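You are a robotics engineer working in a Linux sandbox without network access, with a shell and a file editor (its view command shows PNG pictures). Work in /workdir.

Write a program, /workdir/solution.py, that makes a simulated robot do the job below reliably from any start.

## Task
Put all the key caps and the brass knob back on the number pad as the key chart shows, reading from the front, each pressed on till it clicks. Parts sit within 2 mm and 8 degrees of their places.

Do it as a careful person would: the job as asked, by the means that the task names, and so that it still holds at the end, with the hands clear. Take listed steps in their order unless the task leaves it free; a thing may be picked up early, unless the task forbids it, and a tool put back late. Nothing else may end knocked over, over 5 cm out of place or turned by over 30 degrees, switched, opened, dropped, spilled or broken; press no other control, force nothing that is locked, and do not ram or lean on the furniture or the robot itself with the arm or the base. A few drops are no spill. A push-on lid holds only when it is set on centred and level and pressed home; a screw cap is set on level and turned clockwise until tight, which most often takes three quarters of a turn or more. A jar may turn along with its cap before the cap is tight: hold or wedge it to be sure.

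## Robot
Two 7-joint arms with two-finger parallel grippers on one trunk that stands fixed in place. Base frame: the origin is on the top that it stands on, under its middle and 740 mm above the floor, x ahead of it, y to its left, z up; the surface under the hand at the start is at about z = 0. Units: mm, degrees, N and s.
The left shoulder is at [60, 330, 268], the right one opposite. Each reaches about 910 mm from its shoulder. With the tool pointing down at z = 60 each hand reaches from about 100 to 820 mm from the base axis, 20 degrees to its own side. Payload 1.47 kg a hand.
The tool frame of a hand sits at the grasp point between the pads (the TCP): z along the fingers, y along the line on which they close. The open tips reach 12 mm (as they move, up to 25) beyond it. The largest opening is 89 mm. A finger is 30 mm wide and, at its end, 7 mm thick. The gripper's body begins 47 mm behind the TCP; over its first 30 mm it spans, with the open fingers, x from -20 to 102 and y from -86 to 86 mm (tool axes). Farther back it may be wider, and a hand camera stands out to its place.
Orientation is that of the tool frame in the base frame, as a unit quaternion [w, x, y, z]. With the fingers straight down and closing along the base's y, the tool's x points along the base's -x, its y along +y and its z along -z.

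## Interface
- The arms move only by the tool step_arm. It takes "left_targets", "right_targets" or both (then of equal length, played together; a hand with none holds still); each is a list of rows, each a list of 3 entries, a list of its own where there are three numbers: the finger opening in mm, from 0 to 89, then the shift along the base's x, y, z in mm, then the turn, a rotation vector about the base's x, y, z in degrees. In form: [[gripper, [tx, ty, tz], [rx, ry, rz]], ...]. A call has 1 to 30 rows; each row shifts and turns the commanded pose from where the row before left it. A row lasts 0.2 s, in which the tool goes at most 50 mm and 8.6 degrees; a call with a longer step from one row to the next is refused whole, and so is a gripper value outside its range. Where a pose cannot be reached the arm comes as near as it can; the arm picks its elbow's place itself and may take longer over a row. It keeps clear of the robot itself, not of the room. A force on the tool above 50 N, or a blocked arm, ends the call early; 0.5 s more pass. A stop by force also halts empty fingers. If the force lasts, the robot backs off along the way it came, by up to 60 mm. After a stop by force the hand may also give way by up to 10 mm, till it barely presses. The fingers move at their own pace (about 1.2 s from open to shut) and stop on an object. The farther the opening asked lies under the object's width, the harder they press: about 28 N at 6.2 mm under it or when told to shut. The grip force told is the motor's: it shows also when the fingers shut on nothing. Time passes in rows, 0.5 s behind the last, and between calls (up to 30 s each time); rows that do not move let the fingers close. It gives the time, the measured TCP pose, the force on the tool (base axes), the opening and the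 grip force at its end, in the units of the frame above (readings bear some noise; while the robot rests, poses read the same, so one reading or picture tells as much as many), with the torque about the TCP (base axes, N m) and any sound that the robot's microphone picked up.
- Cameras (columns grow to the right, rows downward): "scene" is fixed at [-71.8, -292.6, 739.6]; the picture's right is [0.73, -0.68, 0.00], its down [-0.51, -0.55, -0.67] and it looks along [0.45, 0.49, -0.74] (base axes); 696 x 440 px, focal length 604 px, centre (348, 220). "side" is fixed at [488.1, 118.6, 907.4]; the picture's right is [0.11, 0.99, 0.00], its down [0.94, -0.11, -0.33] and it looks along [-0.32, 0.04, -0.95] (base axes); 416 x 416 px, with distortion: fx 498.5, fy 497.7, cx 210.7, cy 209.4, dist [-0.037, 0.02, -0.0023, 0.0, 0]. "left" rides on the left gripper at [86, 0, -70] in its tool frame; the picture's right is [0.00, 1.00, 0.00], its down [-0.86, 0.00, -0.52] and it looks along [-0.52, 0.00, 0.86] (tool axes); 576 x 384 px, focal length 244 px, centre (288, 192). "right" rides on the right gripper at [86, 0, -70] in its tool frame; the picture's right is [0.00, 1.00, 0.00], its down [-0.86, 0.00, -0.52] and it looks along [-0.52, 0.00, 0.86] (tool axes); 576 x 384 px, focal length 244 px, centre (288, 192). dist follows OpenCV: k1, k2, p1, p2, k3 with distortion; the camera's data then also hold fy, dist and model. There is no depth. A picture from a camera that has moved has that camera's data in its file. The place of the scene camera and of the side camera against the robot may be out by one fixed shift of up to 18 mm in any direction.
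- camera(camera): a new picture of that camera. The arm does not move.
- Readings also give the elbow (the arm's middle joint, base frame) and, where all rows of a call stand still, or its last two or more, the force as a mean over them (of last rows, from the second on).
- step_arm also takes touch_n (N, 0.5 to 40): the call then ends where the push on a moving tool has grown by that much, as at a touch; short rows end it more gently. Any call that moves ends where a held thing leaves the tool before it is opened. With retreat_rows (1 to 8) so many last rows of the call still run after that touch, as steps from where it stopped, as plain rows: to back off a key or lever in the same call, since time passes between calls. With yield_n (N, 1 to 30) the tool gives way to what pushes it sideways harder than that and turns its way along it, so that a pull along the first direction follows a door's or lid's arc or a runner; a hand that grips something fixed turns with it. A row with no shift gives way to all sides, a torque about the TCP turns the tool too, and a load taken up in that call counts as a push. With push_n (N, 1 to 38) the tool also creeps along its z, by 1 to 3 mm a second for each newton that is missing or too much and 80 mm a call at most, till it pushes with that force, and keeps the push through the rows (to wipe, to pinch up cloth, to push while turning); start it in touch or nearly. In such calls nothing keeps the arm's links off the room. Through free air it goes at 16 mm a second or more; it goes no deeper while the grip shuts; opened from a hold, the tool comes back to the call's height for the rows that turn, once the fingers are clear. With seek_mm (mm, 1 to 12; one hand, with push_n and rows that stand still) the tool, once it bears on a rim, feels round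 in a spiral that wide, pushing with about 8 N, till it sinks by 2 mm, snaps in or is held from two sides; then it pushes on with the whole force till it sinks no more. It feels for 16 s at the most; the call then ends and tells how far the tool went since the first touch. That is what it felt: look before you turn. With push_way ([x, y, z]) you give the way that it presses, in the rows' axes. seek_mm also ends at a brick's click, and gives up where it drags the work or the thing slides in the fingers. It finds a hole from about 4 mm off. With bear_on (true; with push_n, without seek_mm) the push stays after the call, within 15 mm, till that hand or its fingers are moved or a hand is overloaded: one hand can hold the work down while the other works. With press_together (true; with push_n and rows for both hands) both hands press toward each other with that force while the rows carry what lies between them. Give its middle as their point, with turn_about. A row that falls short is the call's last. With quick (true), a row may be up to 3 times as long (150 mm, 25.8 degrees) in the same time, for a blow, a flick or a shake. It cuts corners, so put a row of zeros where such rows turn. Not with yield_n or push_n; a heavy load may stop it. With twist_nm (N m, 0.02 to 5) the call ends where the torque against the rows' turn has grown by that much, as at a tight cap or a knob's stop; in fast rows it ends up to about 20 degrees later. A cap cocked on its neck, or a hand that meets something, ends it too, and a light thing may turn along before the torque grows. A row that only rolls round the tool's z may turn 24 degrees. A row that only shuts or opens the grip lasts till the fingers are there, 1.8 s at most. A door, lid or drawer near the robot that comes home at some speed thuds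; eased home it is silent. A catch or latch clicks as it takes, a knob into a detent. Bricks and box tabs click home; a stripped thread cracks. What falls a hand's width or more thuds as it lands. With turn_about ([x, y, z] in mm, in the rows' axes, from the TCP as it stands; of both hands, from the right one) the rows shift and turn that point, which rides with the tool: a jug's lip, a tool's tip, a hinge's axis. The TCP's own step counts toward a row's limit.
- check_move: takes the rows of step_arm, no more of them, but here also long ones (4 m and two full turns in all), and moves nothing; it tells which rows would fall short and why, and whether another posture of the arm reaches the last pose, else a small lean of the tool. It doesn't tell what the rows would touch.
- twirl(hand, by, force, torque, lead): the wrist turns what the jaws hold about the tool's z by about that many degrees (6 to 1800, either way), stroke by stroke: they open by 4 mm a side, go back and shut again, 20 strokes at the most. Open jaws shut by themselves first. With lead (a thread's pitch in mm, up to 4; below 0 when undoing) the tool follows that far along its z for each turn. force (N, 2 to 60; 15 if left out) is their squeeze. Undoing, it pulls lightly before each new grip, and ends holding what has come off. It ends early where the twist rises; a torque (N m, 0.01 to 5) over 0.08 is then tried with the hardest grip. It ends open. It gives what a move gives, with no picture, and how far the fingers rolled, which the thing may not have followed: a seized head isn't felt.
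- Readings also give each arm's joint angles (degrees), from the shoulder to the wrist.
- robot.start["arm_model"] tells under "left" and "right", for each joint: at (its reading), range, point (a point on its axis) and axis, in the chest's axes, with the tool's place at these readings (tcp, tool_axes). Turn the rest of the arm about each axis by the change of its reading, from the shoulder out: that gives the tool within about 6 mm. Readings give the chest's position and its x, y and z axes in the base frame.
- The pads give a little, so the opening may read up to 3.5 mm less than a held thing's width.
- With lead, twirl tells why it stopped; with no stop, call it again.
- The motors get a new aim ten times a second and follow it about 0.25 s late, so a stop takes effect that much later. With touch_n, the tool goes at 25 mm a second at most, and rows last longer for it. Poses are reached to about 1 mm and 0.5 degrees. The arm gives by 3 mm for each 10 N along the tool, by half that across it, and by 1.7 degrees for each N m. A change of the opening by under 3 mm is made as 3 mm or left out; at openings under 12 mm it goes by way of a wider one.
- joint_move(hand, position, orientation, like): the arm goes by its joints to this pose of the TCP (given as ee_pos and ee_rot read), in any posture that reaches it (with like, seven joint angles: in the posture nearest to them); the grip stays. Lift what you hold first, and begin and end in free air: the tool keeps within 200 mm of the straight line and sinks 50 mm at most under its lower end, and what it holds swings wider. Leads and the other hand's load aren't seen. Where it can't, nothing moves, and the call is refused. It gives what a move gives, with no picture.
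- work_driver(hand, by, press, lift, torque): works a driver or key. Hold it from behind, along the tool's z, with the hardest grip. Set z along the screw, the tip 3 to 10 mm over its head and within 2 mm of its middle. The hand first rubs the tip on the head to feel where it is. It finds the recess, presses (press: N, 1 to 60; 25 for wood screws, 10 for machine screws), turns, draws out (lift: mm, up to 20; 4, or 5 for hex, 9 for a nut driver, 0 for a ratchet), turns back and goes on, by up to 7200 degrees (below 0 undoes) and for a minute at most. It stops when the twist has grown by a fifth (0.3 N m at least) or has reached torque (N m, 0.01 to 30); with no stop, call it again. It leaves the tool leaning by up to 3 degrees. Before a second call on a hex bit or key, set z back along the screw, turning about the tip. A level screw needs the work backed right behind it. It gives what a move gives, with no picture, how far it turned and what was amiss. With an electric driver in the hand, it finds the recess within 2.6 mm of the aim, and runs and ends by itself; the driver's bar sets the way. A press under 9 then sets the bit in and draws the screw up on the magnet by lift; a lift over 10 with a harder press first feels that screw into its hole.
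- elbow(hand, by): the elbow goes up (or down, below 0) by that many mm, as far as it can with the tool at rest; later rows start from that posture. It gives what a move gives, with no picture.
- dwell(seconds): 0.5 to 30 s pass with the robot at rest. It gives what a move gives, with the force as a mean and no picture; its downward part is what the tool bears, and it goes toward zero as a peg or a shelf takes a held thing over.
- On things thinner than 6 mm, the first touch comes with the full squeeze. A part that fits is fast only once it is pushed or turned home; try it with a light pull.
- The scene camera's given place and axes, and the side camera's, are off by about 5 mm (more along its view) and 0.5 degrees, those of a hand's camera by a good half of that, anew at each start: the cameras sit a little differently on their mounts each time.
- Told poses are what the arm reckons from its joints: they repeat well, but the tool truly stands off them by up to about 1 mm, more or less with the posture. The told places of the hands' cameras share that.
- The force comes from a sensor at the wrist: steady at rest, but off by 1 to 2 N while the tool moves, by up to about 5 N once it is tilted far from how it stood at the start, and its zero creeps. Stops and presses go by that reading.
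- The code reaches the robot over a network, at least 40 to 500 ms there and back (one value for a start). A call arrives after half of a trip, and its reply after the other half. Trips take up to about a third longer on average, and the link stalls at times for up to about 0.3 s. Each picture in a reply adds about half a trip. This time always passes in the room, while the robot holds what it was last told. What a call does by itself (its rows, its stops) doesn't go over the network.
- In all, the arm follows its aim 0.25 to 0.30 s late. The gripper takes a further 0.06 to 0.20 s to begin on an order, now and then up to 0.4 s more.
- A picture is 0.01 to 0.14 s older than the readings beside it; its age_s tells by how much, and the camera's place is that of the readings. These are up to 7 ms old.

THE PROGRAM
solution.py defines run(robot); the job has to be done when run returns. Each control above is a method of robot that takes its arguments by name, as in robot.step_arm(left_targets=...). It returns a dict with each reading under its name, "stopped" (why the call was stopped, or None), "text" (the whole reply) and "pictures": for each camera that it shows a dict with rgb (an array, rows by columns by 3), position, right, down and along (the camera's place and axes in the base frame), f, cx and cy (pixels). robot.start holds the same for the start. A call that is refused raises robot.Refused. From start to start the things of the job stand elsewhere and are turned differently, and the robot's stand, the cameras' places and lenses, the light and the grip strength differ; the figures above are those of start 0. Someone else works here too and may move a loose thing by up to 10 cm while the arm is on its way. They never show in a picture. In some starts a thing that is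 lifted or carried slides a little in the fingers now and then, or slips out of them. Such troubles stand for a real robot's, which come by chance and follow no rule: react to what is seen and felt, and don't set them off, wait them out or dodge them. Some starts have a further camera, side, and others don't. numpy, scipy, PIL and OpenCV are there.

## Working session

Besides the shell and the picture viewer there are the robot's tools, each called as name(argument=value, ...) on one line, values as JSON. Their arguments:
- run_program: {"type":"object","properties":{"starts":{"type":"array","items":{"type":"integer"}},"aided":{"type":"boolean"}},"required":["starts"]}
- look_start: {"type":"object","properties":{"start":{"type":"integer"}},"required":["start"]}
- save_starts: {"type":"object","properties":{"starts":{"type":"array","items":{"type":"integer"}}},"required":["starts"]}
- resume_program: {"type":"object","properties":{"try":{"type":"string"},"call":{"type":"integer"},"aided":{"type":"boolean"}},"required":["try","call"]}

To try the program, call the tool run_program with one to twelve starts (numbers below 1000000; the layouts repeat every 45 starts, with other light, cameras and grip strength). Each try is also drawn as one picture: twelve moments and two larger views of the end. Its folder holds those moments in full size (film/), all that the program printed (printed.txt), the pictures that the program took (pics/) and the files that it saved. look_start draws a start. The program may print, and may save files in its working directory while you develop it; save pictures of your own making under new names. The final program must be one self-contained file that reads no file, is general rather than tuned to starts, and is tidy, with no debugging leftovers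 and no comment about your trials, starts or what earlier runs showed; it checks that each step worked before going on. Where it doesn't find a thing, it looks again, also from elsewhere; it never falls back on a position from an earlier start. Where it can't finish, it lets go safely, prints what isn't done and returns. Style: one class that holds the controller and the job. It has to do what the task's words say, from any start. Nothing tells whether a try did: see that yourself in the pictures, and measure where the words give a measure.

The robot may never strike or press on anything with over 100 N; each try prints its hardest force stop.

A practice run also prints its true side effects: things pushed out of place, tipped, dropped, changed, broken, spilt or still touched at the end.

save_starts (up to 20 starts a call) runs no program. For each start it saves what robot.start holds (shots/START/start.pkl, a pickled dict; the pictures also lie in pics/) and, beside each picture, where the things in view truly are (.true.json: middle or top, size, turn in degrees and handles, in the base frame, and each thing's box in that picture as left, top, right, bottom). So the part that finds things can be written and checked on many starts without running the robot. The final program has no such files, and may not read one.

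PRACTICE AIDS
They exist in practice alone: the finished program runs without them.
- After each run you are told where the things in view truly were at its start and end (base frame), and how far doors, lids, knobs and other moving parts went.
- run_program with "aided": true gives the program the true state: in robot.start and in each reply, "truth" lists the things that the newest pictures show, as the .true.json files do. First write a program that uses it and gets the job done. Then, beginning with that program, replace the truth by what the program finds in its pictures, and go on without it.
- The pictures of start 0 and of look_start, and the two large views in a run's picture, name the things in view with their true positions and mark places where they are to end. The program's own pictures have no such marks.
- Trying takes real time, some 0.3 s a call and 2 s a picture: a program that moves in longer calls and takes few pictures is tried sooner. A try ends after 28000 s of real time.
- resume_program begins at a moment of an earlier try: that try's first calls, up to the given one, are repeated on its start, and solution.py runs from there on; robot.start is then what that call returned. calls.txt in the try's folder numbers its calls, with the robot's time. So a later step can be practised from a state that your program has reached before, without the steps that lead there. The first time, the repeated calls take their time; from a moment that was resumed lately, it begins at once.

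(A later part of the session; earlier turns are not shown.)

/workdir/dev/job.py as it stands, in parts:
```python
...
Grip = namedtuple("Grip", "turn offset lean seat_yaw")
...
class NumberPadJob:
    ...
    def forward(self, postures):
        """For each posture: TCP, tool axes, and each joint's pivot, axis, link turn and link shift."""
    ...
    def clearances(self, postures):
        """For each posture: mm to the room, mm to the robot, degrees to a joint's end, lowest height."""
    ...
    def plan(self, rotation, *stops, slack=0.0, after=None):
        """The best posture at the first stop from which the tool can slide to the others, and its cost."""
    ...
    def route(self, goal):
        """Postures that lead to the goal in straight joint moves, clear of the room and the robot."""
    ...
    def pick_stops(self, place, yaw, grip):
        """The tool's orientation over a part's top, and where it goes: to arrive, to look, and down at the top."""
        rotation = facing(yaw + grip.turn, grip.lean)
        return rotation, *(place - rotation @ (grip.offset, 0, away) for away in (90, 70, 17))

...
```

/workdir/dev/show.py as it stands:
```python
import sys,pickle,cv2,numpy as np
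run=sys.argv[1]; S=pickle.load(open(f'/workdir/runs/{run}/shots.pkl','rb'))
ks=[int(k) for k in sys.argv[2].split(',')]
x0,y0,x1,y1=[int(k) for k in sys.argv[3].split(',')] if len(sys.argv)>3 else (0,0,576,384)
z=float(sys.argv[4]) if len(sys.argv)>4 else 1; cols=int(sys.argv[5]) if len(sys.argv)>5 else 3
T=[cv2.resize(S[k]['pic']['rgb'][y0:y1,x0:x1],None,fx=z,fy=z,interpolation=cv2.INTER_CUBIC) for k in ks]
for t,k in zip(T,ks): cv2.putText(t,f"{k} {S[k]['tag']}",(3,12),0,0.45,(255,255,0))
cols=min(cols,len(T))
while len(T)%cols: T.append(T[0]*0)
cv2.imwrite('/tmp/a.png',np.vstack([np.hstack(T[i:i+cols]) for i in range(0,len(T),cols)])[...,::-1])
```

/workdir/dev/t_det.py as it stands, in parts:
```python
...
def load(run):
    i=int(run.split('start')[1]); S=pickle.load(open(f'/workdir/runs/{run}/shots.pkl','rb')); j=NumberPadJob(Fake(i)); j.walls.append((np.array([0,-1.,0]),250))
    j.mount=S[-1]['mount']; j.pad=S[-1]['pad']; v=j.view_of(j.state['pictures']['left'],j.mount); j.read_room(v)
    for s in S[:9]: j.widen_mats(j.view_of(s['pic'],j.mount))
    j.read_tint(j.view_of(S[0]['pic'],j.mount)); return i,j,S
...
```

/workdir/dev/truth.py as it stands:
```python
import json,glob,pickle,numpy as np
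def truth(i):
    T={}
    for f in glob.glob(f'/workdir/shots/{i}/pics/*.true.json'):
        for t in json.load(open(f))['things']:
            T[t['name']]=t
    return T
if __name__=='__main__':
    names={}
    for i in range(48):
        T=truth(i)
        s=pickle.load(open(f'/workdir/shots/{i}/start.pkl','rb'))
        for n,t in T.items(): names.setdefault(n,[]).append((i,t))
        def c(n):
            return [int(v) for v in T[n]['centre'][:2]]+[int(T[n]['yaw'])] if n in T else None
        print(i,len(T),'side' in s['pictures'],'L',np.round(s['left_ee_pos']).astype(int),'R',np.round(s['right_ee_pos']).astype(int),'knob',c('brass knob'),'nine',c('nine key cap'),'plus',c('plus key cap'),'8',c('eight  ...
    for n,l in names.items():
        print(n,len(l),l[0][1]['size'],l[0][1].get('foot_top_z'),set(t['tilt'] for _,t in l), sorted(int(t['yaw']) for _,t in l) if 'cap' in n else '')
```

run_program(starts=[0,1,4,8,10,13,17,21,26,31,38,44], aided=true)

```text
start 0: the program ran to its end; ended at 396 s after 266 calls; force stops 0; side effects: none; picture: runs/029_start0/film.png
truly, at the start (base frame, mm): brass knob middle [242.0, -60.0, 12.0], turned 85.0 degrees; lock key cap middle [316.0, 332.0, 10.0], turned -98.0 degrees; divide key cap middle [312.0, -20.0, 10.0], turned -101.0 degrees; times key cap middle [384.0, 289.0, 10.0], turned -88.0 degrees; minus key cap middle [378.0, -26.0, 10.0], turned -90.0 degrees; seven key cap middle [291.0, -65.0, 10.0], turned 145.0 degrees; eight key cap middle [374.0, -72.0, 10.0], turned -5.0 degrees; nine key cap middle [382.0, 335.0, 10.0], turned 2.0 degrees; plus key cap middle [250.0, 330.0, 10.0], turned -88.0 degrees; four key cap middle [252.0, 284.0, 10.0], turned -82.0 degrees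; five key cap middle [246.0, -14.0, 10.0], turned -85.0 degrees; six key cap middle [318.0, 287.0, 10.0], turned -76.0 degrees; one key cap middle [316.0, 26.0, 10.0], turned -87.0 degrees; two key cap middle [386.0, 243.0, 10.0], turned -96.0 degrees; three key cap middle [382.0, 20.0, 10.0], turned -107.0 degrees; enter key cap middle [250.0, 31.0, 10.0], turned -95.0 degrees
truly, at the end (base frame, mm): brass knob middle [242.0, -60.0, 12.0], turned 85.0 degrees; lock key cap middle [316.0, 332.0, 10.0], turned -98.0 degrees; divide key cap middle [310.0, 2.0, 10.0], turned -78.0 degrees; times key cap middle [450.0, 195.0, 6.0], turned -3.0 degrees; minus key cap middle [344.0, 56.0, 8.0], turned -163.0 degrees; seven key cap middle [335.0, 154.0, 31.0], turned -94.0 degrees; eight key cap middle [374.0, -72.0, 10.0], turned -5.0 degrees; nine key cap middle [360.0, 205.0, 9.0], turned 144.0 degrees; plus key cap middle [250.0, 330.0, 10.0], turned -88.0 degrees; four key cap middle [252.0, 284.0, 10.0], turned -82.0 degrees; five key cap middle [314.0, 137.0, 31.0], turned -95.0 degrees; six key cap middle [348.0, 313.0, 10.0], turned -82.0 degrees; one key cap middle [319.0, 30.0, 10.0], turned -96.0 degrees; two key cap middle [386.0, 258.0, 10.0], turned -144.0 degrees; three key cap middle [382.0, 20.0, 10.0], turned -107.0 degrees; enter key cap middle [227.0, 87.0, 6.0], turned 2.0 degrees
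[32] calib [  1.55   1.61   1.19  -0.1    0.42  -0.09 312.91 127.35  -5.05] [ 0.34 -0.06  0.14  0.14] 0.31 [17, 16, 17, 17, 17, 17, 17, 17]
found 18
[46] six: nothing was felt below the fingers
DROP nine spin True z 105 moved 59 pad [72. 46. 25.] tilt 0
DROP enter spin True z 104 moved 64 pad [-83. -47.   6.] tilt 180
DROP times spin False z 104 moved 105 pad [130.  80.   6.] tilt 0
DROP minus spin False z 106 moved 9 pad [ 37. -68.   8.] tilt 168
DROP divide spin True z 100 moved 16 pad [   7. -125.   10.] tilt 0
min room 8 calls 266 t 396.3

start 1: the program ran to its end; ended at 351 s after 224 calls; force stops 0; side effects: none; picture: runs/029_start1/film.png
truly, at the start (base frame, mm): brass knob middle [227.0, 149.0, 12.0], turned 94.0 degrees; lock key cap middle [284.0, 574.0, 10.0], turned -106.0 degrees; divide key cap middle [289.0, 200.0, 10.0], turned -92.0 degrees; times key cap middle [341.0, 523.0, 10.0], turned -82.0 degrees; minus key cap middle [355.0, 205.0, 10.0], turned -81.0 degrees; seven key cap middle [293.0, 154.0, 10.0], turned -176.0 degrees; eight key cap middle [359.0, 159.0, 10.0], turned 4.0 degrees; nine key cap middle [335.0, 569.0, 10.0], turned 8.0 degrees; plus key cap middle [204.0, 549.0, 10.0], turned -82.0 degrees; four key cap middle [211.0, 504.0, 10.0], turned -76.0 degrees; five key cap middle [224.0, 195.0, 10.0], turned -76.0 degrees; six key cap middle [276.0, 513.0, 10.0], turned -70.0 degrees; one key cap middle [286.0, 246.0, 10.0], turned -78.0 degrees; two key cap middle [348.0, 477.0, 10.0], turned -90.0 degrees; three key cap middle [345.0, 268.0, 10.0], turned 3.0 degrees; enter key cap middle [220.0, 241.0, 10.0], turned -86.0 degrees
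truly, at the end (base frame, mm): 
[39] calib [ -0.79  -0.71  -4.8    0.16   0.02  -0.08 266.34 345.59   4.2 ] [0.24 0.44 0.24 0.24] 0.27 [17, 16, 17, 17, 17, 17, 17, 17]
found 18
knob the arm was stopped (stopped in row 3 (left hand): the held thing left the tool; the commanded pose is now the measured one)
DROP one spin True z 110 moved 18 pad [  0. -90.  10.] tilt 0
DROP divide spin False z 105 moved 0 pad [ 31. -88.  10.] tilt 0
lost lock
lost times
lost six
min room 18 calls 224 t 350.6

start 4: the program ran to its end; ended at 277 s after 176 calls; force stops 2, the hardest at 63 N; side effects: none; picture: runs/029_start4/film.png
truly, at the start (base frame, mm): brass knob middle [268.0, 82.0, 12.0], turned 95.0 degrees; lock key cap middle [245.0, 477.0, 10.0], turned -90.0 degrees; divide key cap middle [330.0, 133.0, 10.0], turned -91.0 degrees; times key cap middle [318.0, 443.0, 10.0], turned -80.0 degrees; minus key cap middle [396.0, 139.0, 10.0], turned -80.0 degrees; seven key cap middle [334.0, 87.0, 10.0], turned -175.0 degrees; eight key cap middle [399.0, 93.0, 10.0], turned 5.0 degrees; nine key cap middle [314.0, 503.0, 10.0], turned 167.0 degrees; plus key cap middle [180.0, 465.0, 10.0], turned -80.0 degrees; four key cap middle [188.0, 420.0, 10.0], turned -74.0 degrees; five key cap middle [264.0, 128.0, 10.0], turned -75.0 degrees; six key cap middle [253.0, 431.0, 10.0], turned -68.0 degrees; one key cap middle [326.0, 179.0, 10.0], turned -77.0 degrees; two key cap middle [326.0, 397.0, 10.0], turned -88.0 degrees; three key cap middle [379.0, 197.0, 10.0], turned -84.0 degrees; enter key cap middle [268.0, 185.0, 10.0], turned 115.0 degrees
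truly, at the end (base frame, mm): brass knob middle [256.0, 167.0, 14.0], turned 132.0 degrees; lock key cap middle [245.0, 477.0, 10.0], turned -90.0 degrees; divide key cap middle [349.0, 214.0, 8.0], turned 172.0 degrees; times key cap middle [337.0, 328.0, 25.0], turned 33.0 degrees; minus key cap middle [281.0, 207.0, 9.0], turned -110.0 degrees; seven key cap middle [334.0, 87.0, 10.0], turned -175.0 degrees; eight key cap middle [399.0, 93.0, 10.0], turned 5.0 degrees; nine key cap middle [314.0, 503.0, 10.0], turned 167.0 degrees; plus key cap middle [180.0, 465.0, 10.0], turned -80.0 degrees; four key cap middle [188.0, 420.0, 10.0], turned -74.0 degrees; five key cap middle [298.0, 245.0, 28.0], turned 139.0 degrees; six key cap middle [253.0, 431.0, 10.0], turned -68.0 degrees; one key cap middle [326.0, 179.0, 10.0], turned -77.0 degrees; two key cap middle [326.0, 397.0, 10.0], turned -88.0 degrees; three key cap middle [379.0, 197.0, 10.0], turned -84.0 degrees; enter key cap middle [248.0, 198.0, 10.0], turned -176.0 degrees
[33] calib [ -1.27  -0.56  -1.58  -0.12   0.02  -0.04 306.2  279.05   4.7 ] [0.44 0.44 0.44 0.44] 0.25 [17, 16, 17, 17, 17, 17, 17, 16]
found 18
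[44] lock: the arm was stopped on its way
[45] six: the arm was stopped on its way
DROP times spin False z 104 moved 25 pad [35. 46. 25.] tilt 172
DROP knob spin True z 105 moved 69 pad [ -59. -108.   14.] tilt 89
DROP minus spin False z 108 moved 96 pad [-31. -70.   9.] tilt 93
DROP divide spin False z 105 moved 39 pad [ 37. -68.   8.] tilt 9
DROP five spin False z 105 moved 10 pad [-11. -33.  28.] tilt 93
min room -1 calls 176 t 276.7

start 8: the program ran to its end; ended at 364 s after 200 calls; force stops 0; side effects: none; picture: runs/029_start8/film.png
truly, at the start (base frame, mm): brass knob middle [234.0, 191.0, 12.0], turned 96.0 degrees; lock key cap middle [214.0, 609.0, 10.0], turned -72.0 degrees; divide key cap middle [295.0, 243.0, 10.0], turned -90.0 degrees; times key cap middle [294.0, 600.0, 10.0], turned -62.0 degrees; minus key cap middle [360.0, 250.0, 10.0], turned -79.0 degrees; seven key cap middle [300.0, 198.0, 10.0], turned -174.0 degrees; eight key cap middle [351.0, 208.0, 10.0], turned -29.0 degrees; nine key cap middle [272.0, 641.0, 10.0], turned 28.0 degrees; plus key cap middle [156.0, 578.0, 10.0], turned -62.0 degrees; four key cap middle [178.0, 537.0, 10.0], turned -56.0 degrees; five key cap middle [242.0, 224.0, 10.0], turned -167.0 degrees; six key cap middle [236.0, 569.0, 10.0], turned -50.0 degrees; one key cap middle [290.0, 289.0, 10.0], turned -76.0 degrees; two key cap middle [309.0, 534.0, 10.0], turned -167.0 degrees; three key cap middle [356.0, 296.0, 10.0], turned -96.0 degrees; enter key cap middle [224.0, 282.0, 10.0], turned -84.0 degrees
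truly, at the end (base frame, mm): 
[34] calib [ -0.4   -2.05   1.24   0.04   0.12   0.06 267.51 388.16   5.94] [0.14 0.44 0.14 0.14] 0.29 [17, 16, 17, 17, 17, 17, 17, 17]
found 18
lost plus
lost knob
lost five
lost divide
lost one
min room 26 calls 200 t 362.8

start 10: the program ran to its end; ended at 359 s after 186 calls; force stops 0; side effects: none; picture: runs/029_start10/film.png
truly, at the start (base frame, mm): brass knob middle [271.0, -19.0, 12.0], turned 86.0 degrees; lock key cap middle [298.0, 393.0, 10.0], turned -107.0 degrees; divide key cap middle [340.0, 23.0, 10.0], turned -100.0 degrees; times key cap middle [358.0, 339.0, 10.0], turned -97.0 degrees; minus key cap middle [406.0, 19.0, 10.0], turned -89.0 degrees; seven key cap middle [330.0, -35.0, 10.0], turned 69.0 degrees; eight key cap middle [417.0, -33.0, 10.0], turned -132.0 degrees; nine key cap middle [363.0, 385.0, 10.0], turned -7.0 degrees; plus key cap middle [249.0, 399.0, 10.0], turned 152.0 degrees; four key cap middle [227.0, 356.0, 10.0], turned -91.0 degrees; five key cap middle [287.0, 25.0, 10.0], turned -83.0 degrees; six key cap middle [292.0, 347.0, 10.0], turned -85.0 degrees; one key cap middle [343.0, 69.0, 10.0], turned -86.0 degrees; two key cap middle [352.0, 293.0, 10.0], turned -105.0 degrees; three key cap middle [409.0, 65.0, 10.0], turned -106.0 degrees; enter key cap middle [277.0, 73.0, 10.0], turned -94.0 degrees
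truly, at the end (base frame, mm): brass knob middle [271.0, -19.0, 12.0], turned 86.0 degrees; lock key cap middle [321.0, 322.0, 10.0], turned 142.0 degrees; divide key cap middle [340.0, 23.0, 10.0], turned -100.0 degrees; times key cap middle [328.0, 345.0, 10.0], turned -88.0 degrees; minus key cap middle [376.0, 111.0, 9.0], turned 87.0 degrees; seven key cap middle [325.0, 76.0, 10.0], turned -179.0 degrees; eight key cap middle [417.0, -33.0, 10.0], turned -132.0 degrees; nine key cap middle [363.0, 385.0, 10.0], turned -7.0 degrees; plus key cap middle [249.0, 399.0, 10.0], turned 152.0 degrees; four key cap middle [328.0, 173.0, 31.0], turned 150.0 degrees; five key cap middle [306.0, 13.0, 10.0], turned -97.0 degrees; six key cap middle [292.0, 347.0, 10.0], turned -85.0 degrees; one key cap middle [343.0, 69.0, 10.0], turned -86.0 degrees; two key cap middle [355.0, 292.0, 10.0], turned -112.0 degrees; three key cap middle [409.0, 65.0, 10.0], turned -106.0 degrees; enter key cap middle [275.0, 72.0, 10.0], turned -96.0 degrees
[32] calib [ -1.26  -2.32   1.67   0.25  -0.27   0.1  337.97 170.57  -3.3 ] [0.34 0.14 0.04 0.14] 0.31 [17, 16, 17, 17, 17, 17, 17, 17]
found 18
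times nothing was felt below the fingers
DROP lock spin True z 108 moved 25 pad [-26. 150.  10.] tilt 180
DROP minus spin False z 96 moved 27 pad [ 41. -57.   9.] tilt 180
DROP seven spin True z 109 moved 53 pad [ -7. -96.  10.] tilt 180
DROP five spin True z 102 moved 61 pad [ -23. -159.   10.] tilt 0
DROP four spin True z 110 moved 22 pad [-10.   2.  31.] tilt 180
min room 16 calls 186 t 358.5

start 13: the program ran to its end; ended at 404 s after 255 calls; force stops 0; side effects: none; picture: runs/029_start13/film.png
truly, at the start (base frame, mm): brass knob middle [257.0, 2.0, 12.0], turned 94.0 degrees; lock key cap middle [281.0, 446.0, 10.0], turned -146.0 degrees; divide key cap middle [320.0, 52.0, 10.0], turned -92.0 degrees; times key cap middle [368.0, 379.0, 10.0], turned -134.0 degrees; minus key cap middle [386.0, 56.0, 10.0], turned -81.0 degrees; seven key cap middle [323.0, 6.0, 10.0], turned -176.0 degrees; eight key cap middle [389.0, 11.0, 10.0], turned 4.0 degrees; nine key cap middle [370.0, 426.0, 10.0], turned 30.0 degrees; plus key cap middle [226.0, 432.0, 10.0], turned -94.0 degrees; four key cap middle [221.0, 397.0, 10.0], turned 74.0 degrees; five key cap middle [254.0, 48.0, 10.0], turned -76.0 degrees; six key cap middle [277.0, 393.0, 10.0], turned 116.0 degrees; one key cap middle [317.0, 98.0, 10.0], turned -78.0 degrees; two key cap middle [352.0, 331.0, 10.0], turned -102.0 degrees; three key cap middle [383.0, 102.0, 10.0], turned -98.0 degrees; enter key cap middle [251.0, 94.0, 10.0], turned -86.0 degrees
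truly, at the end (base frame, mm): brass knob middle [257.0, 2.0, 12.0], turned 94.0 degrees; lock key cap middle [281.0, 446.0, 10.0], turned -146.0 degrees; divide key cap middle [326.0, 115.0, 16.0], turned -50.0 degrees; times key cap middle [368.0, 379.0, 10.0], turned -134.0 degrees; minus key cap middle [339.0, 172.0, 31.0], turned -86.0 degrees; seven key cap middle [356.0, 72.0, 10.0], turned 74.0 degrees; eight key cap middle [317.0, 209.0, 31.0], turned -86.0 degrees; nine key cap middle [370.0, 426.0, 10.0], turned 30.0 degrees; plus key cap middle [226.0, 432.0, 10.0], turned -94.0 degrees; four key cap middle [221.0, 397.0, 10.0], turned 74.0 degrees; five key cap middle [298.0, 207.0, 32.0], turned -86.0 degrees; six key cap middle [277.0, 393.0, 10.0], turned 116.0 degrees; one key cap middle [323.0, 130.0, 6.0], turned 98.0 degrees; two key cap middle [344.0, 330.0, 10.0], turned -2.0 degrees; three key cap middle [387.0, 102.0, 10.0], turned -85.0 degrees; enter key cap middle [279.0, 128.0, 6.0], turned 92.0 degrees
[32] calib [ -1.29  -1.47  -4.27   0.11   0.05  -0.03 297.83 197.79   3.75] [-0.26  0.04 -0.16 -0.06] 0.3 [17, 16, 17, 17, 17, 17, 17, 16]
found 18
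DROP one spin False z 106 moved 27 pad [ 20. -69.   8.] tilt 168
DROP seven spin False z 111 moved 77 pad [  50. -129.   10.] tilt 180
DROP two spin False z 105 moved 77 pad [ 55. 129.  10.] tilt 0
DROP enter spin True z 105 moved 39 pad [ -3. -42.  28.] tilt 122
DROP divide spin True z 106 moved 47 pad [ 23. -84.  16.] tilt 32
min room 41 calls 255 t 404.0

start 17: the program ran to its end; ended at 437 s after 264 calls; force stops 0; side effects: none; picture: runs/029_start17/film.png
truly, at the start (base frame, mm): brass knob middle [261.0, -23.0, 12.0], turned 88.0 degrees; lock key cap middle [334.0, 392.0, 10.0], turned -117.0 degrees; divide key cap middle [328.0, 21.0, 10.0], turned -98.0 degrees; times key cap middle [384.0, 329.0, 10.0], turned -107.0 degrees; minus key cap middle [394.0, 19.0, 10.0], turned -87.0 degrees; seven key cap middle [327.0, -25.0, 10.0], turned 178.0 degrees; eight key cap middle [393.0, -27.0, 10.0], turned -2.0 degrees; nine key cap middle [411.0, 390.0, 10.0], turned 17.0 degrees; plus key cap middle [271.0, 411.0, 10.0], turned -107.0 degrees; four key cap middle [257.0, 367.0, 10.0], turned -101.0 degrees; five key cap middle [262.0, 23.0, 10.0], turned -82.0 degrees; six key cap middle [321.0, 348.0, 10.0], turned -95.0 degrees; one key cap middle [330.0, 67.0, 10.0], turned -84.0 degrees; two key cap middle [371.0, 285.0, 10.0], turned -115.0 degrees; three key cap middle [396.0, 65.0, 10.0], turned -104.0 degrees; enter key cap middle [264.0, 69.0, 10.0], turned -92.0 degrees
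truly, at the end (base frame, mm): brass knob middle [339.0, -55.0, 10.0], turned 105.0 degrees; lock key cap middle [360.0, 196.0, 31.0], turned -91.0 degrees; divide key cap middle [348.0, 68.0, 10.0], turned 9.0 degrees; times key cap middle [373.0, 239.0, 9.0], turned 119.0 degrees; minus key cap middle [371.0, 38.0, 10.0], turned -93.0 degrees; seven key cap middle [372.0, 76.0, 10.0], turned 14.0 degrees; eight key cap middle [393.0, -27.0, 10.0], turned -2.0 degrees; nine key cap middle [411.0, 390.0, 10.0], turned 17.0 degrees; plus key cap middle [271.0, 411.0, 10.0], turned -107.0 degrees; four key cap middle [257.0, 367.0, 10.0], turned -101.0 degrees; five key cap middle [262.0, 23.0, 10.0], turned -82.0 degrees; six key cap middle [321.0, 159.0, 31.0], turned -92.0 degrees; one key cap middle [329.0, 67.0, 10.0], turned -83.0 degrees; two key cap middle [310.0, 189.0, 31.0], turned 121.0 degrees; three key cap middle [396.0, 65.0, 10.0], turned -104.0 degrees; enter key cap middle [264.0, 69.0, 10.0], turned -92.0 degrees
[32] calib [  1.64  -0.46  -2.25   0.07   0.07   0.08 320.6  168.15  -1.47] [ 0.34  0.04 -0.06  0.14] 0.26 [17, 16, 17, 17, 17, 17, 17, 17]
found 18
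DROP seven spin True z 83 moved 49 pad [ 53. -91.  10.] tilt 180
minus it does not lie as it was seen
DROP divide spin False z 100 moved 23 pad [  29. -100.   10.] tilt 0
DROP times spin True z 105 moved 34 pad [50. 72.  9.] tilt 93
DROP two spin True z 105 moved 40 pad [-11.  20.  31.] tilt 164
DROP knob spin False z 184 moved 111 pad [  23. -223.   10.] tilt 19
min room 20 calls 264 t 436.7

start 21: the program ran to its end; ended at 351 s after 174 calls; force stops 0; side effects: none; picture: runs/029_start21/film.png
truly, at the start (base frame, mm): brass knob middle [279.0, -14.0, 12.0], turned 87.0 degrees; lock key cap middle [363.0, 403.0, 10.0], turned -102.0 degrees; divide key cap middle [347.0, 29.0, 10.0], turned -99.0 degrees; times key cap middle [427.0, 354.0, 10.0], turned -92.0 degrees; minus key cap middle [413.0, 26.0, 10.0], turned -88.0 degrees; seven key cap middle [334.0, -11.0, 10.0], turned -103.0 degrees; eight key cap middle [411.0, -20.0, 10.0], turned -3.0 degrees; nine key cap middle [429.0, 400.0, 10.0], turned -2.0 degrees; plus key cap middle [316.0, 398.0, 10.0], turned -85.0 degrees; four key cap middle [295.0, 360.0, 10.0], turned -86.0 degrees; five key cap middle [281.0, 32.0, 10.0], turned -83.0 degrees; six key cap middle [361.0, 357.0, 10.0], turned -80.0 degrees; one key cap middle [349.0, 75.0, 10.0], turned -85.0 degrees; two key cap middle [425.0, 308.0, 10.0], turned -100.0 degrees; three key cap middle [415.0, 72.0, 10.0], turned -105.0 degrees; enter key cap middle [283.0, 78.0, 10.0], turned -93.0 degrees
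truly, at the end (base frame, mm): brass knob middle [279.0, -14.0, 12.0], turned 87.0 degrees; lock key cap middle [315.0, 264.0, 9.0], turned -25.0 degrees; divide key cap middle [347.0, 29.0, 10.0], turned -99.0 degrees; times key cap middle [427.0, 354.0, 10.0], turned -92.0 degrees; minus key cap middle [319.0, 83.0, 13.0], turned 58.0 degrees; seven key cap middle [334.0, -11.0, 10.0], turned -103.0 degrees; eight key cap middle [411.0, -20.0, 10.0], turned -3.0 degrees; nine key cap middle [429.0, 400.0, 10.0], turned -2.0 degrees; plus key cap middle [316.0, 398.0, 10.0], turned -86.0 degrees; four key cap middle [313.0, 380.0, 10.0], turned -176.0 degrees; five key cap middle [276.0, 16.0, 10.0], turned -133.0 degrees; six key cap middle [403.0, 313.0, 10.0], turned -176.0 degrees; one key cap middle [349.0, 75.0, 10.0], turned -85.0 degrees; two key cap middle [426.0, 309.0, 10.0], turned -99.0 degrees; three key cap middle [415.0, 72.0, 10.0], turned -105.0 degrees; enter key cap middle [292.0, 37.0, 10.0], turned 81.0 degrees
[32] calib [  1.01  -0.5    5.79   0.02   0.06   0.07 329.77 175.54  -2.89] [0.24 0.14 0.24 0.24] 0.3 [17, 16, 17, 17, 17, 17, 17, 17]
found 18
DROP six spin True z 105 moved 117 pad [ 66. 141.  10.] tilt 0
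DROP enter spin True z 104 moved 98 pad [ -31. -140.   10.] tilt 180
DROP four spin True z 115 moved 71 pad [-27. 203.  10.] tilt 0
DROP minus spin True z 104 moved 57 pad [ -6. -93.  13.] tilt 93
DROP lock spin True z 106 moved 49 pad [-19.  88.   9.] tilt 93
min room 15 calls 174 t 350.0

start 26: the program ran to its end; ended at 454 s after 269 calls; force stops 0; side effects: none; picture: runs/029_start26/film.png
truly, at the start (base frame, mm): brass knob middle [256.0, -67.0, 12.0], turned 86.0 degrees; lock key cap middle [329.0, 333.0, 10.0], turned -113.0 degrees; divide key cap middle [325.0, -26.0, 10.0], turned -100.0 degrees; times key cap middle [383.0, 274.0, 10.0], turned -103.0 degrees; minus key cap middle [391.0, -31.0, 10.0], turned -89.0 degrees; seven key cap middle [331.0, -87.0, 10.0], turned -107.0 degrees; eight key cap middle [388.0, -77.0, 10.0], turned -4.0 degrees; nine key cap middle [393.0, 318.0, 10.0], turned -13.0 degrees; plus key cap middle [284.0, 358.0, 10.0], turned 51.0 degrees; four key cap middle [254.0, 304.0, 10.0], turned -97.0 degrees; five key cap middle [259.0, -21.0, 10.0], turned -84.0 degrees; six key cap middle [318.0, 289.0, 10.0], turned -91.0 degrees; one key cap middle [329.0, 20.0, 10.0], turned -86.0 degrees; two key cap middle [372.0, 229.0, 10.0], turned -111.0 degrees; three key cap middle [376.0, 24.0, 10.0], turned 139.0 degrees; enter key cap middle [263.0, 25.0, 10.0], turned -94.0 degrees
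truly, at the end (base frame, mm): brass knob middle [312.0, -42.0, 12.0], turned 91.0 degrees; lock key cap middle [298.0, 305.0, 13.0], turned -29.0 degrees; divide key cap middle [353.0, 6.0, 10.0], turned -167.0 degrees; times key cap middle [348.0, 221.0, 13.0], turned -150.0 degrees; minus key cap middle [361.0, 90.0, 31.0], turned -95.0 degrees; seven key cap middle [347.0, 148.0, 31.0], turned -95.0 degrees; eight key cap middle [388.0, -77.0, 10.0], turned -4.0 degrees; nine key cap middle [393.0, 318.0, 10.0], turned -13.0 degrees; plus key cap middle [284.0, 358.0, 10.0], turned 51.0 degrees; four key cap middle [254.0, 304.0, 10.0], turned -97.0 degrees; five key cap middle [330.0, 57.0, 8.0], turned -172.0 degrees; six key cap middle [318.0, 289.0, 10.0], turned -91.0 degrees; one key cap middle [334.0, 8.0, 10.0], turned -71.0 degrees; two key cap middle [372.0, 229.0, 10.0], turned -113.0 degrees; three key cap middle [376.0, 24.0, 10.0], turned 139.0 degrees; enter key cap middle [326.0, 31.0, 10.0], turned 84.0 degrees
[34] calib [ -0.07   0.71  -0.87   0.04  -0.17  -0.02 324.33 121.07  -4.36] [ 0.14  0.14 -0.06  0.14] 0.22 [17, 16, 17, 17, 17, 17, 17, 17]
found 18
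DROP lock spin True z 108 moved 43 pad [-42. 181.  13.] tilt 93
DROP divide spin False z 109 moved 18 pad [  33. -100.   13.] tilt 93
DROP enter spin True z 104 moved 40 pad [  8. -90.  10.] tilt 180
knob nothing was felt below the fingers
DROP times spin True z 105 moved 48 pad [ 15. 101.  13.] tilt 93
DROP five spin True z 105 moved 28 pad [ 10. -64.   8.] tilt 166
min room 34 calls 269 t 453.2

start 31: the program ran to its end; ended at 459 s after 256 calls; force stops 0; side effects: none; picture: runs/029_start31/film.png
truly, at the start (base frame, mm): brass knob middle [218.0, 306.0, 12.0], turned 92.0 degrees; lock key cap middle [186.0, 696.0, 10.0], turned -93.0 degrees; divide key cap middle [283.0, 354.0, 10.0], turned -94.0 degrees; times key cap middle [257.0, 659.0, 10.0], turned -83.0 degrees; minus key cap middle [349.0, 356.0, 10.0], turned -83.0 degrees; seven key cap middle [284.0, 308.0, 10.0], turned -178.0 degrees; eight key cap middle [350.0, 310.0, 10.0], turned 2.0 degrees; nine key cap middle [251.0, 704.0, 10.0], turned 7.0 degrees; plus key cap middle [120.0, 688.0, 10.0], turned -83.0 degrees; four key cap middle [126.0, 642.0, 10.0], turned -77.0 degrees; five key cap middle [217.0, 352.0, 10.0], turned -78.0 degrees; six key cap middle [192.0, 650.0, 10.0], turned -71.0 degrees; one key cap middle [291.0, 401.0, 10.0], turned 1.0 degrees; two key cap middle [263.0, 613.0, 10.0], turned -91.0 degrees; three key cap middle [329.0, 394.0, 10.0], turned 94.0 degrees; enter key cap middle [215.0, 398.0, 10.0], turned -88.0 degrees
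truly, at the end (base frame, mm): brass knob middle [218.0, 306.0, 12.0], turned 92.0 degrees; lock key cap middle [255.0, 648.0, 10.0], turned 119.0 degrees; divide key cap middle [268.0, 403.0, 10.0], turned -143.0 degrees; times key cap middle [318.0, 493.0, 31.0], turned -90.0 degrees; minus key cap middle [318.0, 474.0, 31.0], turned -89.0 degrees; seven key cap middle [313.0, 440.0, 8.0], turned -178.0 degrees; eight key cap middle [350.0, 310.0, 10.0], turned 2.0 degrees; nine key cap middle [251.0, 704.0, 10.0], turned 7.0 degrees; plus key cap middle [120.0, 688.0, 10.0], turned -83.0 degrees; four key cap middle [126.0, 642.0, 10.0], turned -77.0 degrees; five key cap middle [280.0, 512.0, 31.0], turned -90.0 degrees; six key cap middle [192.0, 650.0, 10.0], turned -71.0 degrees; one key cap middle [292.0, 433.0, 6.0], turned -89.0 degrees; two key cap middle [263.0, 613.0, 10.0], turned -90.0 degrees; three key cap middle [340.0, 407.0, 10.0], turned 42.0 degrees; enter key cap middle [215.0, 398.0, 10.0], turned -88.0 degrees
[36] calib [ -0.54   1.09  -1.37  -0.21   0.34  -0.01 280.55 501.88   0.54] [0.24 0.34 0.14 0.44] 0.42 [17, 16, 17, 17, 17, 17, 17, 17]
found 18
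DROP lock spin False z 112 moved 38 pad [-24. 146.  10.] tilt 180
DROP divide spin True z 104 moved 36 pad [-13. -99.  10.] tilt 0
DROP one spin True z 105 moved 11 pad [ 19. -69.   6.] tilt 180
DROP three spin True z 105 moved 37 pad [ 60. -95.  10.] tilt 180
DROP seven spin True z 106 moved 15 pad [ 33. -62.   8.] tilt 15
min room 31 calls 256 t 458.5

start 38: the program ran to its end; ended at 363 s after 246 calls; force stops 0; side effects: none; picture: runs/029_start38/film.png
truly, at the start (base frame, mm): brass knob middle [267.0, 73.0, 12.0], turned 97.0 degrees; lock key cap middle [272.0, 478.0, 10.0], turned -99.0 degrees; divide key cap middle [327.0, 127.0, 10.0], turned -89.0 degrees; times key cap middle [339.0, 433.0, 10.0], turned -89.0 degrees; minus key cap middle [393.0, 135.0, 10.0], turned -78.0 degrees; seven key cap middle [344.0, 91.0, 10.0], turned -159.0 degrees; eight key cap middle [398.0, 90.0, 10.0], turned 7.0 degrees; nine key cap middle [338.0, 479.0, 10.0], turned 1.0 degrees; plus key cap middle [206.0, 477.0, 10.0], turned -89.0 degrees; four key cap middle [207.0, 431.0, 10.0], turned -83.0 degrees; five key cap middle [262.0, 119.0, 10.0], turned -73.0 degrees; six key cap middle [280.0, 426.0, 10.0], turned -1.0 degrees; one key cap middle [322.0, 173.0, 10.0], turned -75.0 degrees; two key cap middle [353.0, 380.0, 10.0], turned 56.0 degrees; three key cap middle [390.0, 170.0, 10.0], turned 5.0 degrees; enter key cap middle [256.0, 165.0, 10.0], turned -83.0 degrees
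truly, at the end (base frame, mm): brass knob middle [255.0, 200.0, 10.0], turned 162.0 degrees; lock key cap middle [323.0, 304.0, 31.0], turned -84.0 degrees; divide key cap middle [368.0, 186.0, 10.0], turned 140.0 degrees; times key cap middle [339.0, 433.0, 10.0], turned -89.0 degrees; minus key cap middle [378.0, 145.0, 13.0], turned -86.0 degrees; seven key cap middle [344.0, 91.0, 10.0], turned -159.0 degrees; eight key cap middle [398.0, 90.0, 10.0], turned 7.0 degrees; nine key cap middle [406.0, 537.0, 6.0], turned -26.0 degrees; plus key cap middle [206.0, 477.0, 10.0], turned -89.0 degrees; four key cap middle [207.0, 431.0, 10.0], turned -83.0 degrees; five key cap middle [294.0, 281.0, 31.0], turned -85.0 degrees; six key cap middle [280.0, 426.0, 10.0], turned -1.0 degrees; one key cap middle [321.0, 173.0, 10.0], turned -75.0 degrees; two key cap middle [321.0, 277.0, 31.0], turned -81.0 degrees; three key cap middle [390.0, 170.0, 10.0], turned 5.0 degrees; enter key cap middle [256.0, 165.0, 10.0], turned -83.0 degrees
[34] calib [ -2.01  -0.38   1.38  -0.34   0.22  -0.   295.25 271.18   4.54] [0.34 0.44 0.34 0.54] 0.36 [17, 16, 17, 17, 17, 17, 17, 17]
found 18
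[110] lock: it did not stay on its stem
DROP divide spin True z 105 moved 71 pad [ 66. -91.  10.] tilt 180
DROP minus spin True z 110 moved 25 pad [  72. -133.   13.] tilt 93
DROP knob spin True z 105 moved 68 pad [-46. -68.  10.] tilt 90
DROP two spin True z 101 moved 10 pad [26.  3. 31.] tilt 138
DROP nine spin False z 328 moved 105 pad [132. 256.   6.] tilt 0
min room 21 calls 246 t 362.4

start 44: the program ran to its end; ended at 450 s after 307 calls; force stops 0; side effects: none; picture: runs/029_start44/film.png
truly, at the start (base frame, mm): brass knob middle [225.0, 257.0, 12.0], turned 92.0 degrees; lock key cap middle [172.0, 641.0, 10.0], turned 13.0 degrees; divide key cap middle [289.0, 306.0, 10.0], turned -94.0 degrees; times key cap middle [258.0, 601.0, 10.0], turned -86.0 degrees; minus key cap middle [355.0, 308.0, 10.0], turned -83.0 degrees; seven key cap middle [291.0, 260.0, 10.0], turned -178.0 degrees; eight key cap middle [357.0, 262.0, 10.0], turned 2.0 degrees; nine key cap middle [255.0, 647.0, 10.0], turned 4.0 degrees; plus key cap middle [123.0, 637.0, 10.0], turned -86.0 degrees; four key cap middle [122.0, 605.0, 10.0], turned -88.0 degrees; five key cap middle [223.0, 303.0, 10.0], turned -78.0 degrees; six key cap middle [192.0, 596.0, 10.0], turned -74.0 degrees; one key cap middle [287.0, 352.0, 10.0], turned -80.0 degrees; two key cap middle [261.0, 555.0, 10.0], turned -94.0 degrees; three key cap middle [353.0, 354.0, 10.0], turned -100.0 degrees; enter key cap middle [202.0, 359.0, 10.0], turned 85.0 degrees
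truly, at the end (base frame, mm): brass knob middle [300.0, 464.0, 34.0], turned -176.0 degrees; lock key cap middle [236.0, 525.0, 8.0], turned 130.0 degrees; divide key cap middle [289.0, 306.0, 10.0], turned -94.0 degrees; times key cap middle [258.0, 601.0, 10.0], turned -86.0 degrees; minus key cap middle [311.0, 425.0, 31.0], turned -88.0 degrees; seven key cap middle [290.0, 482.0, 31.0], turned -88.0 degrees; eight key cap middle [357.0, 262.0, 10.0], turned 2.0 degrees; nine key cap middle [255.0, 647.0, 10.0], turned 4.0 degrees; plus key cap middle [275.0, 620.0, 13.0], turned 57.0 degrees; four key cap middle [191.0, 576.0, 13.0], turned -53.0 degrees; five key cap middle [271.0, 462.0, 31.0], turned -88.0 degrees; six key cap middle [192.0, 597.0, 10.0], turned -74.0 degrees; one key cap middle [289.0, 328.0, 10.0], turned -127.0 degrees; two key cap middle [261.0, 555.0, 10.0], turned -94.0 degrees; three key cap middle [353.0, 354.0, 10.0], turned -100.0 degrees; enter key cap middle [283.0, 384.0, 10.0], turned 11.0 degrees
[37] calib [ -3.16  -1.67   3.86  -0.34  -0.08  -0.06 271.31 452.46   2.28] [-0.06  0.14  0.24  0.04] 0.27 [17, 16, 17, 17, 17, 17, 17, 17]
found 18
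DROP enter spin False z 106 moved 34 pad [  9. -69.  10.] tilt 178
DROP lock spin True z 107 moved 34 pad [-33.  74.   8.] tilt 165
one it is no longer where it was seen
DROP knob spin True z 105 moved 21 pad [29. 11. 34.] tilt 88
DROP four spin False z 105 moved 21 pad [-76. 127.  13.] tilt 93
DROP plus spin False z 106 moved 104 pad [ 10. 167.  13.] tilt 93
min room 33 calls 307 t 450.1
```

```bash
cd /workdir/dev; sed -n '/^3[3-9] /,/^48 /p' ../runs/029_start4/log.txt | cut -c1-260 | head -30; grep -E "^ *(4[0-6])" ../runs/029_start4/calls.txt | cut -c1-250; echo; grep -B14 "did not stay" ../runs/029_start38/log.txt | cut -c1-170
```

```text
33 step_ t 53.1 [307.5, 288.6, 104.8] F [-0.6, -0.4, 0.0] op 0.0 23.1 q [-77  24 101 143 145 -46 -34]  cl [49 63 29 74] 
calib [ -1.27  -0.56  -1.58  -0.12   0.02  -0.04 306.2  279.05   4.7 ] [0.44 0.44 0.44 0.44] 0.25 [17, 16, 17, 17, 17, 17, 17, 16]
34 joint t 58.8 [290.0, 138.7, 104.4] F [0.2, -0.1, 0.1] op 0.0 22.4 q [-30  32  87 134 138 -52 -94] 2 cl [140 106  36  74] 
35 PICTURE 9 search 
36 joint t 64.2 [493.7, 29.8, 229.1] F [-0.2, -0.2, -0.3] op 0.0 23.0 q [-49  18  98 146  49 -31 -96] 3 cl [ 53 100  34 200] 
37 joint t 68.8 [261.4, 427.2, 104.5] F [0.4, -0.1, 0.4] op 0.0 22.9 q [-111  -29   68  150 -141  -48  -73] 2 cl [39 30 30 74] 
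38 PICTURE 10 search 
39 joint t 72.5 [350.6, 419.3, 105.5] F [0.1, -0.2, -0.3] op 0.0 22.4 q [-128  -30   94  133 -139  -51 -105] 0 cl [ 59 108  35  75] 
40 PICTURE 11 search 
41 joint t 76.5 [394.3, 118.5, 104.6] F [-0.1, 0.0, 0.0] op 0.0 22.7 q [-101  -38  114  111 -138  -57 -141] 1 cl [76 90 33 75] 
42 PICTURE 12 search 
lock grip (90, 0, 0) 2.39
43 joint t 82.1 [330.2, 3.2, 225.5] F [0.0, -0.6, 0.1] op 0.0 22.6 q [ -92  -21  105  127 -106  -70  -86] 0 cl [162 122  24 196] 
44 joint t 85.2 [563.7, 194.7, 234.3] F [0.8, -2.6, -0.2] op 0.0 22.7 q [ 10  -3   8 127 -26  36 -15] 78 cl [ -1 174  53 202] ['stops so far: 1, the hardest at 63 N', 'stopped (left hand): the force on the tool passed its limit at 63 N (the readings are from a
lock: the arm was stopped on its way
six grip (180, 0, 0) 0.68
45 joint t 87.1 [587.6, 193.6, 319.7] F [0.8, -0.4, 3.2] op 0.0 22.9 q [ -4 -11  21 130 -42  24  -4] 79 cl [ 20 173  50 288] ['stops so far: 2, the hardest at 63 N', 'stopped (left hand): the force on the tool passed its limit at 55 N (the readings are from af
six: the arm was stopped on its way
times grip (90, 0, 0) 0.77
46 joint t 88.7 [531.0, 117.3, 308.5] F [-0.2, -0.6, -0.6] op 0.0 22.4 q [ 12 -16   5 141 -64   3  -7] 0 cl [ 62 174  39 277] ['stops so far: 2, the hardest at 63 N']
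47 joint t 90.8 [455.1, 130.4, 123.2] F [-0.1, -0.3, -0.4] op 0.0 22.9 q [  51    9  -40  130 -129  -24  -24] 2 cl [ 38 179  45  92] ['stops so far: 2, the hardest at 63 N']
48 joint t 93.4 [317.9, 441.8, 105.5] F [-0.1, -0.5, -0.5] op 0.0 22.6 q [  51   21  -87  136 -150  -46  -47] 0 cl [ 34 105  25  76] ['stops so far: 2, the hardest at 63 N']
40 72.6 s camera
41 76.5 s joint_move
42 76.6 s camera
43 82.1 s joint_move
44 85.2 s joint_move
45 87.1 s joint_move
46 88.7 s joint_move

102 PICTURE 20 set_on lock
   pad 10 [-0.6   0.17  0.06  0.1 ] 0.11
   held 0.88 [-5.8 -1.2]
103 step_ t 160.1 [324.7, 303.8, 80.0] F [-0.1, -0.1, 0.0] op 17.1 23.2 q [110 -29 -88 143 136 -46  60]  cl [32 88 37 50] 
104 step_ t 161.3 [325.0, 304.0, 64.9] F [0.1, 0.0, 0.3] op 17.1 23.2 q [114 -29 -93 144 134 -43  61]  cl [37 89 36 35] 
105 step_ t 164.1 [325.4, 304.0, 59.4] F [-0.1, 0.2, 1.3] op 17.1 22.9 q [116 -29 -95 144 133 -42  62]  cl [39 88 36 29] ['stopped in row 11 (left hand): touch']
   sunk [ 0.2  0.  -0. ] 59.4
106 PICTURE 21 lower_onto_stem lock
   held 0.88 [6.2 0.9]
107 step_ t 165.7 [325.5, 304.1, 59.3] F [0.2, 0.2, 0.6] op 23.1 0.0 q [116 -30 -95 144 133 -43  62]  cl [36 89 36 29] 
108 step_ t 166.6 [325.6, 303.8, 75.9] F [0.1, -0.1, 0.1] op 23.1 0.1 q [111 -30 -90 143 136 -45  60]  cl [31 89 37 46] 
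109 step_ t 168.1 [355.8, 304.9, 75.8] F [0.0, 0.3, 0.2] op 0.0 21.0 q [118 -33 -97 137 133 -48  59]  cl [ 30 119  41  46] 
110 PICTURE 22 skew_on_stem lock
   sits lock 0.57 [ 2.9 -0.9] -2.6
lock: it did not stay on its stem
```

```bash
cd /workdir/dev; cat > /tmp/e.py <<'E'
import sys; sys.path.insert(0,'/workdir/dev')
from t_det import *
import harness
class R: start=pickle.load(open('/workdir/runs/029_start4/start.pkl','rb'))
j=NumberPadJob(R); st=pickle.load(open('/workdir/runs/029_start4/states.pkl','rb'))
j.__dict__.update(pickle.loads(st[41])); j.state=dict(j.state); j.state['left_joint angles']=[-101,-38,114,111,-138,-57,-141]
print(j.walls,j.limits.T)
_,p,y=j.loose['lock']; g=Grip(90,0,0,0); stops=j.pick_stops(p,y,g); c,q=j.plan(*stops); print(q,c)
r=j.route(q); print(np.array(r))
for a,b in zip(r,r[1:]):
  w=np.linspace(a,b,14); print(np.c_[w,j.forward(w)[0],np.array(j.clearances(w)).T].round())
E
python /tmp/e.py; python show.py 029_start38 19,20,21,22 188,110,388,290 2.2 4
```

```text
[(array([ 0., -1.,  0.]), 248.89999999999998), (array([-0.1 ,  0.99,  0.  ]), np.float64(560.8818137408557)), (array([ 0.87, -0.02, -0.5 ]), np.float64(396.8753710711587))] [[-175. -116. -175.   -3. -175.  -95. -175.]
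 [ 175.  118.  175.  181.  175.  178.  175.]]
[  92.97   59.03 -125.09  168.07   50.     66.32  103.92] 1.9913478244066134
[[ -92.87  -21.58  105.58  126.15 -106.07  -70.45  -86.51]
 [  71.81   -5.76  -70.45  120.3     6.19   87.97   13.67]
 [  92.97   59.03 -125.09  168.07   50.     66.32  103.92]]
[[ -93.  -22.  106.  126. -106.  -70.  -87.  339.    3.  230.  163.  124.   25.  200.]
 [ -80.  -20.   92.  126.  -97.  -58.  -79.  408.  -12.  263.  143.  120.   37.  235.]
 [ -68.  -19.   78.  125.  -89.  -46.  -71.  473.   -9.  315.  114.  124.   49.  275.]
 [ -55.  -18.   65.  125.  -80.  -34.  -63.  530.   16.  374.   94.  134.   56.  324.]
 [ -42.  -17.   51.  124.  -72.  -22.  -56.  575.   61.  425.   81.  149.   57.  376.]
 [ -30.  -15.   38.  124.  -63.  -10.  -48.  608.  122.  456.   69.  167.   57.  393.]
 [ -17.  -14.   24.  123.  -54.    3.  -40.  628.  189.  461.   56.  170.   58.  394.]
 [  -4.  -13.   11.  123.  -46.   15.  -33.  634.  251.  438.   41.  172.   58.  395.]
 [   8.  -12.   -3.  123.  -37.   27.  -25.  624.  301.  394.   28.  174.   58.  363.]
 [  21.  -11.  -16.  122.  -28.   39.  -17.  599.  331.  339.   24.  176.   59.  308.]
 [  34.   -9.  -30.  122.  -20.   51.   -9.  559.  343.  286.   34.  181.   59.  255.]
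 [  46.   -8.  -43.  121.  -11.   64.   -2.  508.  337.  244.   30.  189.   60.  213.]
 [  59.   -7.  -57.  121.   -2.   76.    6.  453.  318.  220.   39.  201.   60.  190.]
 [  72.   -6.  -70.  120.    6.   88.   14.  399.  290.  217.   63.  213.   61.  189.]]
[[  72.   -6.  -70.  120.    6.   88.   14.  399.  290.  217.   63.  213.   61.  189.]
 [  73.   -1.  -75.  124.   10.   86.   21.  384.  295.  187.   63.  215.   57.  159.]
 [  75.    4.  -79.  128.   13.   85.   28.  368.  304.  161.   71.  209.   53.  132.]
 [  77.    9.  -83.  131.   16.   83.   34.  352.  315.  139.   86.  190.   50.  110.]
 [  78.   14.  -87.  135.   20.   81.   41.  336.  329.  121.  107.  173.   46.   91.]
 [  80.   19.  -91.  139.   23.   80.   48.  321.  344.  107.  110.  156.   42.   76.]
 [  82.   24.  -96.  142.   26.   78.   55.  307.  360.   97.  117.  142.   39.   65.]
 [  83.   29. -100.  146.   30.   76.   62.  294.  377.   90.   98.  129.   35.   58.]
 [  85.   34. -104.  150.   33.   75.   69.  283.  394.   86.   85.  112.   31.   54.]
 [  86.   39. -108.  153.   37.   73.   76.  273.  411.   85.   78.   96.   28.   54.]
 [  88.   44. -112.  157.   40.   71.   83.  264.  429.   87.   74.   79.   24.   56.]
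 [  90.   49. -117.  161.   43.   70.   90.  256.  445.   92.   75.   64.   20.   61.]
 [  91.   54. -121.  164.   47.   68.   97.  250.  461.   98.   60.   48.   17.   68.]
 [  93.   59. -125.  168.   50.   66.  104.  245.  476.  106.   45.   30.   13.   76.]]
```

View /tmp/a.png

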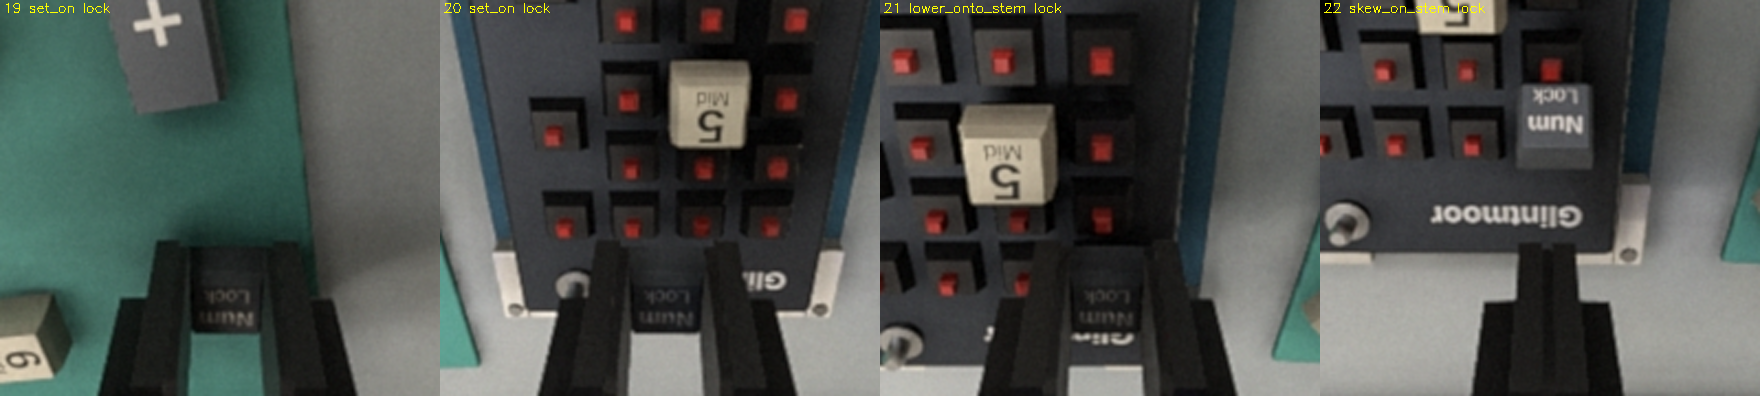

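```bash
cd /workdir/dev; cat > t_slide.py <<'E'
import sys,glob,pickle,os,numpy as np
from scipy.spatial.transform import Rotation
np.set_printoptions(suppress=True,precision=1)
n=0
for d in sorted(sum([glob.glob(f'/workdir/runs/{p}*') for p in sys.argv[1:]],[])):
    try: S=pickle.load(open(d+'/shots.pkl','rb'))
    except Exception: continue
    ref=None; m=0; out=[]
    for k,s in enumerate(S):
        w=s['tag'].split()
        if w[0]=='grasp': ref=None; c=0
        if w[0] not in('set_on','lower_onto_stem') or not s['truth'] or s['state']['left_opening']<8: continue
        t=[t for t in s['truth'] if t['name'].startswith(w[1]+' key') or w[1]=='knob' and 'knob' in t['name']]
        if not t: continue
        R=Rotation.from_quat(np.roll(s['state']['left_ee_rot'],-1)).as_matrix(); p=(t[0]['centre']-np.array(s['state']['left_ee_pos']))@R
        if ref is None: ref=p; m+=1; continue
        if np.abs(p-ref).max()>1.6 or t[0]['tilt']>2: out.append(f"{k}{w[0][0]} {w[1]} {p-ref} t{t[0]['tilt']}")
    print(os.path.basename(d),m,' | '.join(out))
E
python t_slide.py 026 027 028 029
```

```text
026_start14 0 
026_start46 0 
026_start5 0 
026_start51 0 
026_start53 0 
026_start54 0 
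026_start55 0 
026_start57 0 
026_start60 0 
026_start61 0 
027_start35 0 
027_start55 0 
027_start57 0 
028_start2 16 
028_start35 15 
028_start5 16 67s nine [-0.4 -0.8  3.1] t1 | 68l nine [-0.  -0.5  3.7] t0 | 97s lock [-0.1  0.1  3.1] t2 | 98l lock [ 0.1 -0.1  3.6] t2
028_start57 17 17s lock [-2.1 -0.4 -0.2] t0 | 63s nine [ 1.9 -0.3 -0.2] t0 | 64l nine [ 1.7 -0.2  0.5] t0 | 90s enter [-0.3  0.6  2.8] t7 | 91l enter [0.2 0.2 3. ] t7
029_start0 2 
029_start1 2 
029_start10 0 
029_start13 3 
029_start17 2 
029_start21 0 
029_start26 2 
029_start31 3 
029_start38 2 
029_start4 0 
029_start44 3 
029_start8 2 
```

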